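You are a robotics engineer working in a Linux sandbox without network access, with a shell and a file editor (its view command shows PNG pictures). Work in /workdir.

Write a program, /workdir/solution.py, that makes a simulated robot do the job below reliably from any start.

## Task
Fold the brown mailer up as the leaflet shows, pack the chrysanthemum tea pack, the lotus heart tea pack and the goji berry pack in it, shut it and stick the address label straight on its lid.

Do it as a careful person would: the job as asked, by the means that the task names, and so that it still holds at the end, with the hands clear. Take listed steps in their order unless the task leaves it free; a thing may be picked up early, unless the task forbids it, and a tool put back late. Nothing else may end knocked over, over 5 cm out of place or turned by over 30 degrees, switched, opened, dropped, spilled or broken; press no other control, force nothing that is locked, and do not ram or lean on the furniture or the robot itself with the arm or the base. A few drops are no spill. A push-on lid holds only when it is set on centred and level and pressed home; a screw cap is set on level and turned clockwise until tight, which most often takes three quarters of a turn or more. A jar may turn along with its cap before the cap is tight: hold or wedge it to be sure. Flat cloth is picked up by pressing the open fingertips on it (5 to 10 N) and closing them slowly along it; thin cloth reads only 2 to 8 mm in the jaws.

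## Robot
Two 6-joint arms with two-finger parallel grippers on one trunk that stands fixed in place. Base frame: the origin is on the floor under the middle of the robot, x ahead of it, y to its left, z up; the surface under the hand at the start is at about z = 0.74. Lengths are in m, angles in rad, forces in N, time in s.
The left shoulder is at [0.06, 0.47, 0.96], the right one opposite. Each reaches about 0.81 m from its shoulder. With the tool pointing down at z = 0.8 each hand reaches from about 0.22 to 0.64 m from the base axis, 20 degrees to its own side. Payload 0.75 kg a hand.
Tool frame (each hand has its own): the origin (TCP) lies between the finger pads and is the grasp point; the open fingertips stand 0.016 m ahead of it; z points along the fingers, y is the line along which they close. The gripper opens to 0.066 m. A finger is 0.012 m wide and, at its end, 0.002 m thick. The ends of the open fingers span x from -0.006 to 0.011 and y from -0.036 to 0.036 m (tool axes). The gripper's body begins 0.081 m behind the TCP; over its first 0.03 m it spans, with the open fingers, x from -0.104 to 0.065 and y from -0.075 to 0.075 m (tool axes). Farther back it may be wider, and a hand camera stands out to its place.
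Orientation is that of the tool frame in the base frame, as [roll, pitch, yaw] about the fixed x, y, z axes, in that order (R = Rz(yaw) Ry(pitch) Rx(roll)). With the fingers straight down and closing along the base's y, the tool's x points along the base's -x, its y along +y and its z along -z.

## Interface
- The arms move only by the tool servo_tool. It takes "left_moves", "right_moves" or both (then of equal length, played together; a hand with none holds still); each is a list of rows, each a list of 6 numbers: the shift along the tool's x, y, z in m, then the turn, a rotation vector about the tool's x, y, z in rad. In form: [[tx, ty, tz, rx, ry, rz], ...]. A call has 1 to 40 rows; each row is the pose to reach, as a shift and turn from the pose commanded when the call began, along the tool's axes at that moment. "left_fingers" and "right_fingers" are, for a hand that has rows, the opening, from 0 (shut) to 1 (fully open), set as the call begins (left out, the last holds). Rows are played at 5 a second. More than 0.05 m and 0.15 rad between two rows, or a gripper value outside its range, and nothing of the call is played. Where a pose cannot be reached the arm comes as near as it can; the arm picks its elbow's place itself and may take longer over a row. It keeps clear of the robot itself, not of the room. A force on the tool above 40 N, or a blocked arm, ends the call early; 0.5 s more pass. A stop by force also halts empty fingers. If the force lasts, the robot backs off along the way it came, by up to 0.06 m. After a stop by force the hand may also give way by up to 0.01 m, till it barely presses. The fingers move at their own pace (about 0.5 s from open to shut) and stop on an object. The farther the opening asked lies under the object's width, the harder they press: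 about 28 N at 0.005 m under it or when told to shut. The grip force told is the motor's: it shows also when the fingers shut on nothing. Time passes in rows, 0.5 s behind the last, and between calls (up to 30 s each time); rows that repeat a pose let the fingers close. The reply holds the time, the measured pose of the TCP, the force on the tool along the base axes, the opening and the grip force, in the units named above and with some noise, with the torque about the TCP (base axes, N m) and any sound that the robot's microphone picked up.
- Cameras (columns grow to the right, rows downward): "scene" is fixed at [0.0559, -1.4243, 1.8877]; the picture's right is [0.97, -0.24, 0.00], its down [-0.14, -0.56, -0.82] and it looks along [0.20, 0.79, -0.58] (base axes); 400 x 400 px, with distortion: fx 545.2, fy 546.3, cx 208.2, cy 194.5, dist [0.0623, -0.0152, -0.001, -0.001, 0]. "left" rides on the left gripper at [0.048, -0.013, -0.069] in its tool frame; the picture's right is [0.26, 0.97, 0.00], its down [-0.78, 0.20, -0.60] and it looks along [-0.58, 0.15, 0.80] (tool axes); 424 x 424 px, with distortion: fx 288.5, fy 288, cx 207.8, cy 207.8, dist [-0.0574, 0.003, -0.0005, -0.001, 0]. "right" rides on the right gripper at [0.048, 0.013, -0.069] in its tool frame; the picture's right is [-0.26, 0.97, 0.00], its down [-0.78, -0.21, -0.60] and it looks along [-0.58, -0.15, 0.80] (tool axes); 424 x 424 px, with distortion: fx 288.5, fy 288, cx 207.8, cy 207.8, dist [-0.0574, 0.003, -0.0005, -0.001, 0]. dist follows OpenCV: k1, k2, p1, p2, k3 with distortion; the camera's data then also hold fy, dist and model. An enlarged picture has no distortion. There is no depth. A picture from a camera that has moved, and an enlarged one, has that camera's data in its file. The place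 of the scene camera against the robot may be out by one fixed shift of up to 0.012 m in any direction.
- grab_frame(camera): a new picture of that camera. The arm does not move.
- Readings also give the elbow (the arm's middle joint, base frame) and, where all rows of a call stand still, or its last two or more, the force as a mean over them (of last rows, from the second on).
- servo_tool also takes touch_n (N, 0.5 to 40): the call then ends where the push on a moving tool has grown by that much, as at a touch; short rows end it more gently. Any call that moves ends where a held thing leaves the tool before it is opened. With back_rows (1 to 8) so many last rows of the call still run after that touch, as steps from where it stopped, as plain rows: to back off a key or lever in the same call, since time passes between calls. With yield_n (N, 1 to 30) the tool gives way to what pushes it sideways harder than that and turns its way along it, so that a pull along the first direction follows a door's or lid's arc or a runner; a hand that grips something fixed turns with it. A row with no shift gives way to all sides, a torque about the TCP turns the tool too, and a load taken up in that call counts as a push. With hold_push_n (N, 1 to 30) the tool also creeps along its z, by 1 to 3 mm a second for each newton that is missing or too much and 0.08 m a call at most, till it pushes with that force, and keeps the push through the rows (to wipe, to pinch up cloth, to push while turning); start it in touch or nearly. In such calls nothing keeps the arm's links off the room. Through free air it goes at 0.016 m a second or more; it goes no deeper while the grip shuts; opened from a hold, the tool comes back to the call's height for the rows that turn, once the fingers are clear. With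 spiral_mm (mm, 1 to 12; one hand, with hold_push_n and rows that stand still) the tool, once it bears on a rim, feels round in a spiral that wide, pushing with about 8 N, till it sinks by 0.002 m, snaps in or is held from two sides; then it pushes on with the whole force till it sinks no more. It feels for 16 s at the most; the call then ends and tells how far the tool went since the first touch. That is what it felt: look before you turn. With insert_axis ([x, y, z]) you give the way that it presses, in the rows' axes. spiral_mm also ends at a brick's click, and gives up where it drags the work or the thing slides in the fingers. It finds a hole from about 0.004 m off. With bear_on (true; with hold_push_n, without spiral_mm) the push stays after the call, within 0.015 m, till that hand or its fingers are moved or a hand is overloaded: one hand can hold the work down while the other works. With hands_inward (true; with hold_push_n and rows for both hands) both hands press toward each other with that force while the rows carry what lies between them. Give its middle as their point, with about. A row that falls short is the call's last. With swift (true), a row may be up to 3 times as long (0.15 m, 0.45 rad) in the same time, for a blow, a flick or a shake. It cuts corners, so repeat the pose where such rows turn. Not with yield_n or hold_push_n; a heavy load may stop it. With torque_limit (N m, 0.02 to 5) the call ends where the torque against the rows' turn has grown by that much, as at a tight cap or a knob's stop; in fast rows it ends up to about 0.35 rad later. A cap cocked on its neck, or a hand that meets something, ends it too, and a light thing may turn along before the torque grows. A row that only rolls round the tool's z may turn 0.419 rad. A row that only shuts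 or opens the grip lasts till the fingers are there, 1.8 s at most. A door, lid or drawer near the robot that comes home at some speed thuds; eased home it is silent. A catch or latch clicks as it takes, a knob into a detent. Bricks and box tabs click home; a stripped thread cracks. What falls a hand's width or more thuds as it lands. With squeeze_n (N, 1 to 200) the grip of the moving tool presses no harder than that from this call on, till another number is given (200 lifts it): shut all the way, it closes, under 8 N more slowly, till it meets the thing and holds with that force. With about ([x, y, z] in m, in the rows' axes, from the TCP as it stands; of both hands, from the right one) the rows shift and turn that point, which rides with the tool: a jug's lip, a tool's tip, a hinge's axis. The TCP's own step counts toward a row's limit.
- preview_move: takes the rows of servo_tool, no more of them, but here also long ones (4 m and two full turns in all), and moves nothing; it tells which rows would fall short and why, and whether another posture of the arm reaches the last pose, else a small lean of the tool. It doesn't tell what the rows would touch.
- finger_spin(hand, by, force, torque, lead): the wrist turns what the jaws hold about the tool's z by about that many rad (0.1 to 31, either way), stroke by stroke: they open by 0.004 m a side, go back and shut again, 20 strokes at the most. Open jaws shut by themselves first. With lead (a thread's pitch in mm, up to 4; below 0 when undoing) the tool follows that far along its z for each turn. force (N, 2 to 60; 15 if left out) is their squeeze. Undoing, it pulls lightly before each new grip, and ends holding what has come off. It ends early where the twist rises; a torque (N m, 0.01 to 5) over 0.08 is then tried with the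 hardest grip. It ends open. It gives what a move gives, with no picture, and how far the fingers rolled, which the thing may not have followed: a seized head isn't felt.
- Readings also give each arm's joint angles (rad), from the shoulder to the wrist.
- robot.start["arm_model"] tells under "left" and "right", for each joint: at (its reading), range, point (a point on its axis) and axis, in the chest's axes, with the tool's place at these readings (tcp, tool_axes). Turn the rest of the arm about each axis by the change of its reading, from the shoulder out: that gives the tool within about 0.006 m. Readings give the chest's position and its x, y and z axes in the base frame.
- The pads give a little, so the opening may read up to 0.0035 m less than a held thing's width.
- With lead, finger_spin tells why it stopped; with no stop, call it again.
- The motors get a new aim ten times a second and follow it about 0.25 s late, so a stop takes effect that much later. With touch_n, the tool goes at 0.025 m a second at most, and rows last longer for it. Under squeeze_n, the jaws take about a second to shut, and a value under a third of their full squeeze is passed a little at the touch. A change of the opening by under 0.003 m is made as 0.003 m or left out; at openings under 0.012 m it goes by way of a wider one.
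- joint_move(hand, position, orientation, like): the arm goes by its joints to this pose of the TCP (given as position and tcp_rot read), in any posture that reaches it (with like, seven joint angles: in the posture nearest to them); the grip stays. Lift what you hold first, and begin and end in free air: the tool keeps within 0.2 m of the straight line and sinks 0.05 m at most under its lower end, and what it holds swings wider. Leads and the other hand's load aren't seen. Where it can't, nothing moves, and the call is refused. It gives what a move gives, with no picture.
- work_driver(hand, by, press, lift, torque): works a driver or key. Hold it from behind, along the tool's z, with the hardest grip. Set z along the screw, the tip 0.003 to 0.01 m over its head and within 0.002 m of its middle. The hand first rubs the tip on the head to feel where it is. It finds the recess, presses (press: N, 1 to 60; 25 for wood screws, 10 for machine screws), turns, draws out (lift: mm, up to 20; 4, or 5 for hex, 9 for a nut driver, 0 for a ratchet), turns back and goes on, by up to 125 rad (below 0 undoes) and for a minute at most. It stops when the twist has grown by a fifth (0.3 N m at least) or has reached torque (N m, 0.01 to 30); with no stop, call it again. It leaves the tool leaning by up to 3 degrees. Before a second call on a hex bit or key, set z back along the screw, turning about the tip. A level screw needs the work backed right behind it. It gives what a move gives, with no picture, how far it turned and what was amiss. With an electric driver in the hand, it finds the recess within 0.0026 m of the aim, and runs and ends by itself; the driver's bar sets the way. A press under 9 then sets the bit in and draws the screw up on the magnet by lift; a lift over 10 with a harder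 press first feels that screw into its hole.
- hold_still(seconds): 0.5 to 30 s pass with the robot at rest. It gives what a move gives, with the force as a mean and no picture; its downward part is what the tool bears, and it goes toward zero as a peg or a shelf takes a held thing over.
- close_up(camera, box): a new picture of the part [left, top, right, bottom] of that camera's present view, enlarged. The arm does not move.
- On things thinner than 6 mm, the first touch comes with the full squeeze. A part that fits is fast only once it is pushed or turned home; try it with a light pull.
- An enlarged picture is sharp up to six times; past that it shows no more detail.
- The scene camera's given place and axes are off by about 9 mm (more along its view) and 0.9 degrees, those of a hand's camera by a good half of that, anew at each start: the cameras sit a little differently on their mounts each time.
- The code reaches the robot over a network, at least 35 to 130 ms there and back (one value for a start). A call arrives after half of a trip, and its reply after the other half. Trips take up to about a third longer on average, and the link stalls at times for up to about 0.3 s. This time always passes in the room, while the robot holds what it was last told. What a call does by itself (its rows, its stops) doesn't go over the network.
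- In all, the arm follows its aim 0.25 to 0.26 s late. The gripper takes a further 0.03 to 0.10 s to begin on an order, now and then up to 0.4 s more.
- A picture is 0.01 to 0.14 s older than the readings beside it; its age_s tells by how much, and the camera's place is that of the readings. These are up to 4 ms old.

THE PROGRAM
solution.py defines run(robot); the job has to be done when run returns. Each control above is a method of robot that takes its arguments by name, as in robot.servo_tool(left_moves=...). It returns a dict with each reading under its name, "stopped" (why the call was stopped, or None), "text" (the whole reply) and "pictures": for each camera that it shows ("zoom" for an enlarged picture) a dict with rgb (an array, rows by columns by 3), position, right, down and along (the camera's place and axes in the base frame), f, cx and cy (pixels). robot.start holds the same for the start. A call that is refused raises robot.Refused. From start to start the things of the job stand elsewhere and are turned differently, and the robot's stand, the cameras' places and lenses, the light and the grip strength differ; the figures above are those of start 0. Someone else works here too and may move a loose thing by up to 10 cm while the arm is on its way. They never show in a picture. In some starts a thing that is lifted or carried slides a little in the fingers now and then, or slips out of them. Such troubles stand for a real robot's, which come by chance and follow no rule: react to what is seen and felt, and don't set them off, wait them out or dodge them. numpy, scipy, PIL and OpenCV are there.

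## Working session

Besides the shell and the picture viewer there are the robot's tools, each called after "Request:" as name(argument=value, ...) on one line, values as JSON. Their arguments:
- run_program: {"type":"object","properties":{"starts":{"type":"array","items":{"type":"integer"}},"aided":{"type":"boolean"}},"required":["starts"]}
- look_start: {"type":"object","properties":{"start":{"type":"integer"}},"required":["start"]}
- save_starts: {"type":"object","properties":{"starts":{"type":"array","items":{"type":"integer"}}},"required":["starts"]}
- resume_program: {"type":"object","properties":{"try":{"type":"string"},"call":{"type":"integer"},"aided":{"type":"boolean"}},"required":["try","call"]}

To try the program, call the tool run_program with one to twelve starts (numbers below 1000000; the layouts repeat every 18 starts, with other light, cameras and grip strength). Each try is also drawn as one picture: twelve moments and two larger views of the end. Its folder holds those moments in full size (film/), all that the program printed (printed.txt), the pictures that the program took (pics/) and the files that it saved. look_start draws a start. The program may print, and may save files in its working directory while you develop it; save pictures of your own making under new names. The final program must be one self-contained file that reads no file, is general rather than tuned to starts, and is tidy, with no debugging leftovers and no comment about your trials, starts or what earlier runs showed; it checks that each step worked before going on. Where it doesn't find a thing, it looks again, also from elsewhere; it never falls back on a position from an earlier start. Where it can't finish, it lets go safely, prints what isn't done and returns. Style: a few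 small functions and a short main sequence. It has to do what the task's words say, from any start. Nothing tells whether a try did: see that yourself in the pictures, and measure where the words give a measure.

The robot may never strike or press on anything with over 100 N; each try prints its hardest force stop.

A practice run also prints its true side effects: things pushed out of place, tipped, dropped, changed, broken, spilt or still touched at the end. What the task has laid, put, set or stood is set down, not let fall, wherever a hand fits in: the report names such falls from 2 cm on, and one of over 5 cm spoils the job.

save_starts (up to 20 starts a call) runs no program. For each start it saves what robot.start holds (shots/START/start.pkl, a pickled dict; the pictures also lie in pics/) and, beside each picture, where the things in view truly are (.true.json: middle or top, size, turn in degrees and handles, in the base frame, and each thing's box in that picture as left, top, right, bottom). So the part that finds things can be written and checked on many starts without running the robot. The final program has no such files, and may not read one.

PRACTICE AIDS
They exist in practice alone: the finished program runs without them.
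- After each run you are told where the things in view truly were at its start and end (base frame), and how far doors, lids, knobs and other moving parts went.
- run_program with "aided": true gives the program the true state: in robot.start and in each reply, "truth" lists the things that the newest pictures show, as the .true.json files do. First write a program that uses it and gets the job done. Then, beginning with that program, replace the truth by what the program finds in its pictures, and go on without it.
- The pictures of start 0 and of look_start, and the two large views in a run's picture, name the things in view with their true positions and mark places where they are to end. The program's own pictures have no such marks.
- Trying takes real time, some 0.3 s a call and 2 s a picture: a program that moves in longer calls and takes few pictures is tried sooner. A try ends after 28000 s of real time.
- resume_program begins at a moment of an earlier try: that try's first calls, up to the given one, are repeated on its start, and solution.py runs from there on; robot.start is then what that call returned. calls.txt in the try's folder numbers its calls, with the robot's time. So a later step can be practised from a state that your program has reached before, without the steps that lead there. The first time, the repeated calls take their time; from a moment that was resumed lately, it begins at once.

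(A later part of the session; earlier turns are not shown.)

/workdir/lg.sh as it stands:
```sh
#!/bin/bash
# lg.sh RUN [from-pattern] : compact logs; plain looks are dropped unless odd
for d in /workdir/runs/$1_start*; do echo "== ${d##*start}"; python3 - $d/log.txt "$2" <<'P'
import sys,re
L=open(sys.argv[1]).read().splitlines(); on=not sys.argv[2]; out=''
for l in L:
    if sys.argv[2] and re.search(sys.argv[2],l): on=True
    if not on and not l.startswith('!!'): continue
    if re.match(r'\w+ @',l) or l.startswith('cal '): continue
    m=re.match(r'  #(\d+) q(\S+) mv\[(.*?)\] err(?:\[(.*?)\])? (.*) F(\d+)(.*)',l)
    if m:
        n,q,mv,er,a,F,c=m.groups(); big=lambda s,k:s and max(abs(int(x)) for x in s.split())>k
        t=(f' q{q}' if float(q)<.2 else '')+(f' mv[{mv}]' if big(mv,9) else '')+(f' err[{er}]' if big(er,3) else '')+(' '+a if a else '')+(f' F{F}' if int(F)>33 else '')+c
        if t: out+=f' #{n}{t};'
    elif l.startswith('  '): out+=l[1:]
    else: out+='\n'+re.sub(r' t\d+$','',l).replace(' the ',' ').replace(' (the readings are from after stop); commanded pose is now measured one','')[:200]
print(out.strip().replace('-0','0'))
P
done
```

```bash
cd /workdir; ./lg.sh 072 | cut -c1-260 | grep -v "^.press\|^.lift front\|^.fold .* front ear @[0-9]* #[0-9]* [LR]FE=[0-9/]*;$\|^.roll .* #[0-9]* [LR]O=88;$\|^.lift right\|^.lift left"
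```

```text
== 10
packs [-2 -2 179] [-3 -2 179] [-1 -3 179] label [-2 -2 -2]
.lift lid @44 prise held #84 back=1/0; prise held #97 q0.19 back=43/42;
!! #105 lift front wall: jaws did not shut on card #117 q0.09 front=52 back=33/20 cpu15;
.fold front wall @118 #130 q0.09 front=52/0 back=31/20 cpu8; reach: right hand out of reach, approached as far as the arm can: row 17 (row 17: the arm would meet the robot's body; short by 0.008 m and 0.122 rad)
!! #132 fold front wall: a pose was out of reach #143 front=53/0; #151 front=53/0; reach: right hand out of reach, approached as far as the arm can: row 17 (row 17: the arm would meet the robot's body; short by 0.007 m and 0.105 rad)
!! #153 fold front wall: a pose was out of reach #166 front=56/0; #174 front=56/0; reach: right hand out of reach, approached as far as the arm can: row 18 (row 18: the arm would meet the robot's body; short by 0.01 m and 0.14 rad)
!! #176 fold front wall: a pose was out of reach #187 front=56/0;
!! #191 Stopped: could not fold front wall. Not done: fold mailer, pack teas, shut lid, stick label on.
end t 317.2 calls 191
== 13
packs [2 -2 -1] [4 -1 -2] [5 -2 -2] label [-3 -1 0]
.lift lid @44 prise held #84 back=1/1; prise held #98 back=42/42;
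.fold front wall @123 #140 front=86/85;
.fold back wall @143 #174 back=88 lid=-1;
.set back wall @202 #213 back=75/74;
.fold left back ear @214 #231 back=78/77 LBE=92/93;
.set back wall @246 #257 back=90/89;
.draw mailer into place @292
.fold right back ear @319 #336 back=89/89 RBE=91;
.fold left wing @386 #404 LW=92;
.fold right wing @407 #426 RW=90;
.pack chrysanthemum pack @432 inbox {'chry': -33} true chry[3 -33 179]z11
.pack lotus heart pack @460 inbox {'chry': -54, 'lotu': 52} true chry[6 -54 -177]z11 lotu[4 53 178]z11
.pack goji berry pack @496 inbox {'chry': -55, 'lotu': 52, 'goji': -2} true chry[6 -55 -177]z11 lotu[5 54 177]z11 goji[5 -1 179]z11
.fold tuck flap @528 #547 tuck=56/55;
.shut lid @548 #569 q0.07 err[131 114 -42] lid=-2/91 tuck=56/88 cpu42;
!! #571 Stopped: mailer is not to be made out. Not done: shut lid, stick label on.
end t 987.9 calls 571
== 14
packs [3 -2 -179] [3 -2 -179] [2 -2 -180] label [2 -1 0]
.lift lid @44 prise held #85 back=1/0; prise held #101 back=41/41;
.fold front wall @126 #143 front=85/85;
.fold back wall @146 #178 back=89 lid=0;
.set back wall @206 #217 back=76/75;
.fold left back ear @218 #235 back=79/78 LBE=92/94;
.set back wall @250 #261 back=91/90;
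.draw mailer into place @296
.fold right back ear @322 #338 back=89/89 RBE=92;
.fold left wing @387 #405 LW=92;
.fold right wing @408 #426 RW=91;
.pack chrysanthemum pack @432 inbox {'chry': -29} true chry[6 -27 0]z11
.pack lotus heart pack @461 inbox {'chry': -55, 'lotu': 54} true chry[5 -52 -1]z11 lotu[-1 58 1]z11
.pack goji berry pack @493 inbox {'chry': -56, 'lotu': 57, 'goji': 1} true chry[4 -53 -2]z11 lotu[0 61 -1]z11 goji[3 4 178]z11
.fold tuck flap @526 #547 tuck=56/55;
.shut lid @548 #568 lid=90 tuck=85;
.stick label on @569 label [2 -1 -1] #587 label c0.79 seen [1 6 1] true [1 6 -1]z102 #620 label c0.37 seen [-2 -2 -1] true [-1 -1 -3]z66
end t 1018.4 calls 620
== 2
packs [-4 -4 179] [-2 -3 180] [-2 -4 180] label [-4 -2 -1]
.lift lid @44 prise held #84 back=1/1; prise held #97 back=42/42;
.fold front wall @122 #139 front=85/85;
.fold back wall @142 #173 back=87 lid=-1;
.fold left back ear @201 #218 back=75/74 LBE=85/86;
.set back wall @233 #244 back=89/87;
.fold right back ear @303 #319 back=88/88 RBE=92;
.roll right side in @334 #353 RO=89;
.fold left wing @367 #385 LW=91;
.fold right wing @388 #406 RW=90;
.pack chrysanthemum pack @412 inbox {'chry': -30} true chry[9 -34 -180]z11
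.pack lotus heart pack @437 inbox {'chry': -51, 'lotu': 53} true chry[11 -55 -175]z11 lotu[5 50 0]z11
.pack goji berry pack @467 inbox {'chry': -52, 'lotu': 56, 'goji': -1} true chry[11 -57 -174]z11 lotu[5 53 -2]z11 goji[6 -4 0]z11
.fold tuck flap @497 #515 tuck=56/55;
.shut lid @516 #536 lid=89 tuck=86;
.stick label on @537 label [-4 -2 -1] #555 label c0.85 seen [-5 12 2] true [0 6 2]z97 #590 label c0.48 seen [8 -10 7] true [8 -12 7]z66
end t 980.4 calls 590
== 3
packs [0 0 -2] [0 -2 -1] [2 -3 0] label [-3 -1 -2]
.lift lid @44 prise held #83 back=2/1; prise held #97 back=42/41;
.fold front wall @121 #138 front=85/85;
.fold back wall @141 #171 back=90 lid=-1;
.set back wall @201 #212 back=76/75;
.fold left back ear @213 #229 back=80/78 LBE=94;
.set back wall @244 #255 back=92/90;
.roll left side in @256 #276 LFE=81/90 LO=88;
.draw mailer into place @289
.fold right back ear @315 #333 back=89/89 RBE=91;
.roll right side in @348 #369 RO=89;
.draw mailer into place @378
.fold left wing @387 #405 LW=92;
.fold right wing @408 #427 RW=89;
.pack chrysanthemum pack @433 inbox {'chry': -31} true chry[7 -28 0]z11
.pack lotus heart pack @458 inbox {'chry': -50, 'lotu': 53} true chry[9 -48 6]z11 lotu[5 57 175]z11
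.pack goji berry pack @488 inbox {'chry': -52, 'lotu': 54, 'goji': 0} true chry[9 -50 6]z11 lotu[5 57 175]z11 goji[6 2 -180]z11
.fold tuck flap @520 #540 tuck=58/56;
.shut lid @541 #562 q0.09 err[126 126 -43] lid=-2/92 tuck=58/88 cpu46;
!! #564 Stopped: mailer is not to be made out. Not done: shut lid, stick label on.
end t 976.6 calls 564
== 8
packs [-2 0 0] [-1 -1 -1] [0 0 -1] label [-3 -1 -1]
.lift lid @44 prise held #84 back=0/0; prise held #99 back=42/42;
.fold front wall @124 #141 front=86/85;
.fold back wall @144 #174 back=90 lid=-1 RFE=1/-12; #178 RFE=1/-12;
.fold left front ear @179 #187 RFE=1/-12; #202 LFE=89/90 RFE=1/-12;
.set back wall @203 #214 back=77/75 RFE=1/-12;
.fold left back ear @215 #232 back=80/78 LBE=92/93 RFE=1/-12;
.set back wall @247 #258 back=92/90 RFE=1/-12;
.roll left side in @259 #279 LFE=82/90 LO=88 RFE=1/-12;
.draw mailer into place @292
.fold right back ear @320 #337 back=90/89 RBE=92;
.roll right side in @352 #371 RO=87;
.draw mailer into place @381
.fold left wing @390 #410 LW=92;
.fold right wing @413 #432 RW=89;
.pack chrysanthemum pack @438 inbox {'chry': -28} true chry[5 -28 -179]z11
.pack lotus heart pack @465 inbox {'chry': -53, 'lotu': 55} true chry[8 -52 -161]z11 lotu[8 57 -4]z11
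.pack goji berry pack @499 inbox {'chry': -55, 'lotu': 54, 'goji': 1} true chry[8 -53 -161]z11 lotu[8 57 -4]z11 goji[9 2 1]z20
.fold tuck flap @532 #551 tuck=55/55;
.shut lid @552 #571 q0.09 err[123 125 -38] lid=-1/83 tuck=55/96 cpu42;
!! #573 Stopped: mailer is not to be made out. Not done: shut lid, stick label on.
end t 996.4 calls 573
```

```bash
cd /workdir && ls && wc -l src/*
```

```text
__pycache__
dev
f.sh
geo.py
last.sh
lg.sh
mk.sh
mont.py
pics
runs
shots
solution.py
src
start0
  384 src/a_motion.py
  101 src/b_model.py
  242 src/c_track.py
  212 src/d_find.py
  585 src/e_fold.py
  233 src/f_main.py
 1757 total
```

```bash
cd /workdir && cat src/f_main.py
```

```text
# ---------------------------------------------------------------- packs and label

def level(height, x, y):
    return shifted(on_table(x, y), height / 1000 * UP)


def views_over(arm, places):
    """Pictures straight down from over these places on the arm's own side."""
    views = []
    for x, y, z in places:
        arm.fly(arm.at(on_table(0, 0), [x, y, z], 0.25, 0, 180), opening=FULL_OPENING)
        arm.rig.wait(0.5)
        views.append(View(arm))
    return views


def survey_packs(rig, names):
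    """The frames on the tops of these packs."""
    views = []
    for places in ([(380, 310, 230), (380, 490, 230)], [(300, 250, 200), (300, 560, 200), (450, 400, 200)]):
        views += views_over(rig.left, places)
        packs = {name: find_pack(views, name, level(BOARD_HEIGHT + PACK_HEIGHT, 0.45, 0.4), 270) for name in names}
        if all(top is not None for top in packs.values()):
            return packs
    raise Trouble('not all tea packs were found')


def survey_label(rig):
    """The frame of the label on its feeder."""
    views = []
    for places in ([(330, 290, 240), (330, 430, 240)], [(260, 230, 220), (260, 500, 220), (420, 380, 220)]):
        views += views_over(rig.right, places)
        label = find_label(views, level(FEEDER_HEIGHT, 0.36, -0.36), 200)
        if label is not None:
            label = find_label(views_over(rig.right, [(1000 * label[0, 3] - 10, -1000 * label[1, 3], 150)]), label, 20)
        if label is not None:
            return label
    raise Trouble('the label was not found')


def free_lane(packs, label):
    """The least and the greatest y at which the squared blank clears the label feeder and the tea board."""
    board = np.vstack([apply(top, outline_points([(-77, -50), (-77, 50), (77, 50), (77, -50)], 10)[0]) for top in packs.values()])
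    feeder = apply(label, [[u, v, 0] for u in (-0.011, 0.1) for v in (-0.06, 0.06)])
    return feeder[:, 1].max() + 0.237, min(y - np.interp(x, [0.43, 0.45], [0.237, 0.15]) for x, y, _ in board)


def over_pack(frame, u, v, z):
    """The hand over a pack that lies along u, a little off its middle so that it clears the upright lid."""
    return tool_at(frame, [u - 11, v, z], [0.22, 0, -1], U)


def pick_pack(arm, name, top):
    """Takes a pack from above. It is looked at again on the way down, as it may be moved meanwhile."""
    for _ in range(6):
        top = max((top, top @ pose(turn(UP, np.pi))), key=lambda top: min(arm.ease_of(over_pack(top, 0, 0, z)) for z in (-10, 75)))
        arm.fly(over_pack(top, 0, 0, 75), opening=FULL_OPENING, squeeze_n=200)
        for z in (None, 18):
            if z:
                arm.go(over_pack(top, 0, 0, z))
                arm.trim()
            arm.rig.wait(0.5)
            seen, top = top, find_pack([View(arm)], name, top, 25 if z else 110)
            if top is None or norm(top[:3, 3] - seen[:3, 3]) > (0.004 if z else 0.012) or abs(yaw_of(inv(seen) @ top)) > (5 if z else 20):
                break
        else:
            arm.go(over_pack(top, 0, 0, -12))
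            arm.grip(0, 6, squeeze_n=9)
            if 39 < arm.opening() < 50:
                arm.holding = True
                return arm.go(over_pack(top, 0, 0, 0), over_pack(top, 0, 0, 85))
            arm.grip(FULL_OPENING, squeeze_n=200)
        arm.go(over_pack(seen, 0, 0, 75))
        top = survey_packs(arm.rig, [name])[name] if top is None else top
    raise Trouble(f'the {name} pack could not be gripped')


def place_pack(box, arm, v, floor):
    """Carries the pack in front of the wing into the box and sets it down at this height."""
    def hand(u, z, v=v):
        return over_pack(box.place, u, v, z)

    arm.fly(hand(-55, 105, 230))
    arm.go(hand(-55, 100), hand(0, 85), hand(4, floor + 30))
    arm.trim()
    arm.go(hand(4, floor + 5), step=0.008)
    arm.holding = False
    arm.grip(51, squeeze_n=200)
    arm.go(hand(4, 70), hand(-10, 115))


def spread_packs(box, arm):
    """Opens the jaws between the first two packs to make room for the third."""
    arm.go(over_pack(box.place, -5, 0, 80), over_pack(box.place, 15, 0, 35), opening=0)
    arm.trim()
    arm.go(over_pack(box.place, 15, 0, 9))
    for opening in (30, 48):
        arm.grip(opening, 1)
    arm.go(over_pack(box.place, 15, 0, 70), over_pack(box.place, -10, 0, 115))


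def packs_in_box(box, names):
    """Looks down into the box, and leaves it in front of the wing. Gives the v (mm) of each of these packs that lies there."""
    arm, views = box.rig.left, []
    arm.go(over_pack(box.place, -55, 1000 * apply(inv(box.place), arm.goal()[:3, 3])[1], 130), opening=FULL_OPENING, squeeze_n=200)
    for v in (-25, 25):
        arm.go(over_pack(box.place, -45, v, 130))
        box.rig.wait(0.5)
        views.append(View(arm))
    arm.go(over_pack(box.place, -55, 40, 125), over_pack(box.place, -55, 230, 120))
    tops = {name: find_pack(views, name, box.place @ pose(origin=(CARD + PACK_HEIGHT / 1000) * UP), 65) for name in names}
    return {name: 1000 * (inv(box.place) @ top)[1, 3] for name, top in tops.items() if top is not None}


def pack_teas(box, packs):
    """Lays the packs side by side in the box; one whose place is taken goes on top."""
    arm, lying = box.rig.left, {}
    box.park()
    arm.fly(over_pack(box.place, -55, 230, 120))
    for name, v in zip(packs, (-31, 31, 0)):
        def put(attempt):
            box.look(arm.other)
            taken = any(abs(other - v) < 47 for other in lying.values())
            pick_pack(arm, name, survey_packs(box.rig, [name])[name] if attempt else packs[name])
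            place_pack(box, arm, v, 3 + PACK_HEIGHT * taken)
            if v > 0 and not taken:
                spread_packs(box, arm)

        def packed():
            lying.update(packs_in_box(box, [*lying, name]))
            return name in lying

        achieve(box, f'pack the {name} pack', put, packed, 4)


def label_grip(frame, u, v, z, dip):
    """The right hand pinching the label from its side, with the fingertips on a place of the label's frame."""
    return tool_at(frame, [u, v, z], heading(90, dip), heading(180))


def take_label(rig):
    """Comes down with the jaws astride the edge of the label's free end, pinches it and lifts it off."""
    arm, label = rig.right, survey_label(rig)
    arm.fly(label_grip(label, -36, -25, 110, 52), opening=42)
    arm.go(label_grip(label, -36, -25, 30, 52))
    arm.trim()
    arm.go(label_grip(label, -36, -25, 2, 52), label_grip(label, -36, -8, 3, 25))
    arm.trim()
    arm.grip(0, 4, squeeze_n=200)
    arm.go(label_grip(label, -33, -8, 20, 25), label_grip(label, -20, -8, 80, 25), step=0.008)


def lay_label(box):
    """Sets the label's far end on the lid, holds it there with the left hand, draws the right out and presses it on."""
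    presser, arm = box.rig.arms
    goal, grip = box.place @ LABEL_ON_LID, label_grip(np.eye(4), -36, -8, 0, 0)

    def held(place, pitch, roll):
        axes = turn(V, radians(pitch)) @ turn(U, -radians(roll))
        return goal @ pose(axes, np.array(place) / 1000 - axes @ [-0.036, -0.008, 0])

    def dab(u):
        presser.touch_down(presser.at(goal, [u, 0, 1], 0, 0.5, -90), 9)

    arm.go(held([-25, -100, 84], 0, 10) @ grip, held([-25, -8, 54], -5, 5) @ grip, held([-25, -8, 35], -5, 5) @ grip)
    arm.trim()
    box.rig.wait(0.5)
    expected = arm.actual() @ inv(grip) @ pose(turn(V, radians(5)), [0, 0, -0.003])
    label = find_loose_label([View(presser)], expected, 15)
    if label is None:
        raise Trouble('the label is not in the hand')
    grip = inv(label) @ expected @ grip
    presser.fly(presser.at(goal, [30, 30, 75], 0, 0.5, -90), opening=0)
    arm.go(held([-27, -8, 42], 22, 5) @ grip, held([-27, -8, 33], 22, 5) @ grip, step=0.005)
    dab(30)
    arm.go(held([-32, -8, 18], 12, 14) @ grip, step=0.005)
    arm.grip(8)
    arm.go(*[held(place, 12, 18) @ grip for place in ([-32, -21, 18], [-33, -36, 16], [-33, -56, 15], [-35, -80, 34])], step=0.005)
    arm.rise(0.06)
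    for u in (37, 18, 6, -6, -18, -28, -37):
        presser.rise(0.014)
        dab(u)
    presser.rise(0.06)


def stick_label(box):
    def stick(_):
        take_label(box.rig)
        lay_label(box)

    def stuck():
        box.park()
        label = find_loose_label(box.views(box.rig.arms, False), box.place @ LABEL_ON_LID, 25)
        return label is not None and abs(yaw_of(inv(box.place) @ label)) < 10

    achieve(box, 'stick the label on', stick, stuck, 2)


# ---------------------------------------------------------------- the job

def fold_mailer(box, low, high):
    """Folds the walls and wings up. low and high bound the y at which the flat blank may lie."""
    left, right = box.rig.arms
    x, y = box.place[0, 3], max(low + 0.018, min(-0.015, high - 0.02))
    near = left if y > 0.02 else right
    lift_lid(box, near, np.clip(x, 0.305, 0.32), y)
    fold_front(box, right, 0.338, y)
    fold_back(box, right, 0.33 - 0.3 * max(0, y), y)
    move_blank(box, 0.33 - 0.06 * y, y)
    fold_side(box, left)
    unclamp(box, right)
    carry_box(box, left, np.clip(low + 0.085, -0.005, 0.165))
    fold_side(box, right)
    carry_box(box, left, max(-0.005, low + 0.014))
    unclamp(box, left)
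    fold_wings(box)


def run(robot):
    rig = Rig(robot)
    left_to_do = ['fold the mailer', 'pack the teas', 'shut the lid', 'stick the label on']
    try:
        box = calibrate(rig)
        packs = survey_packs(rig, PACKS)
        lane = free_lane(packs, survey_label(rig))
        for step in (lambda: fold_mailer(box, *lane), lambda: pack_teas(box, packs), lambda: shut(box), lambda: stick_label(box)):
            step()
            left_to_do.pop(0)
    except Trouble as trouble:
        back_off(rig)
        print(f'Stopped: {trouble}. Not done: {", ".join(left_to_do)}.')
```

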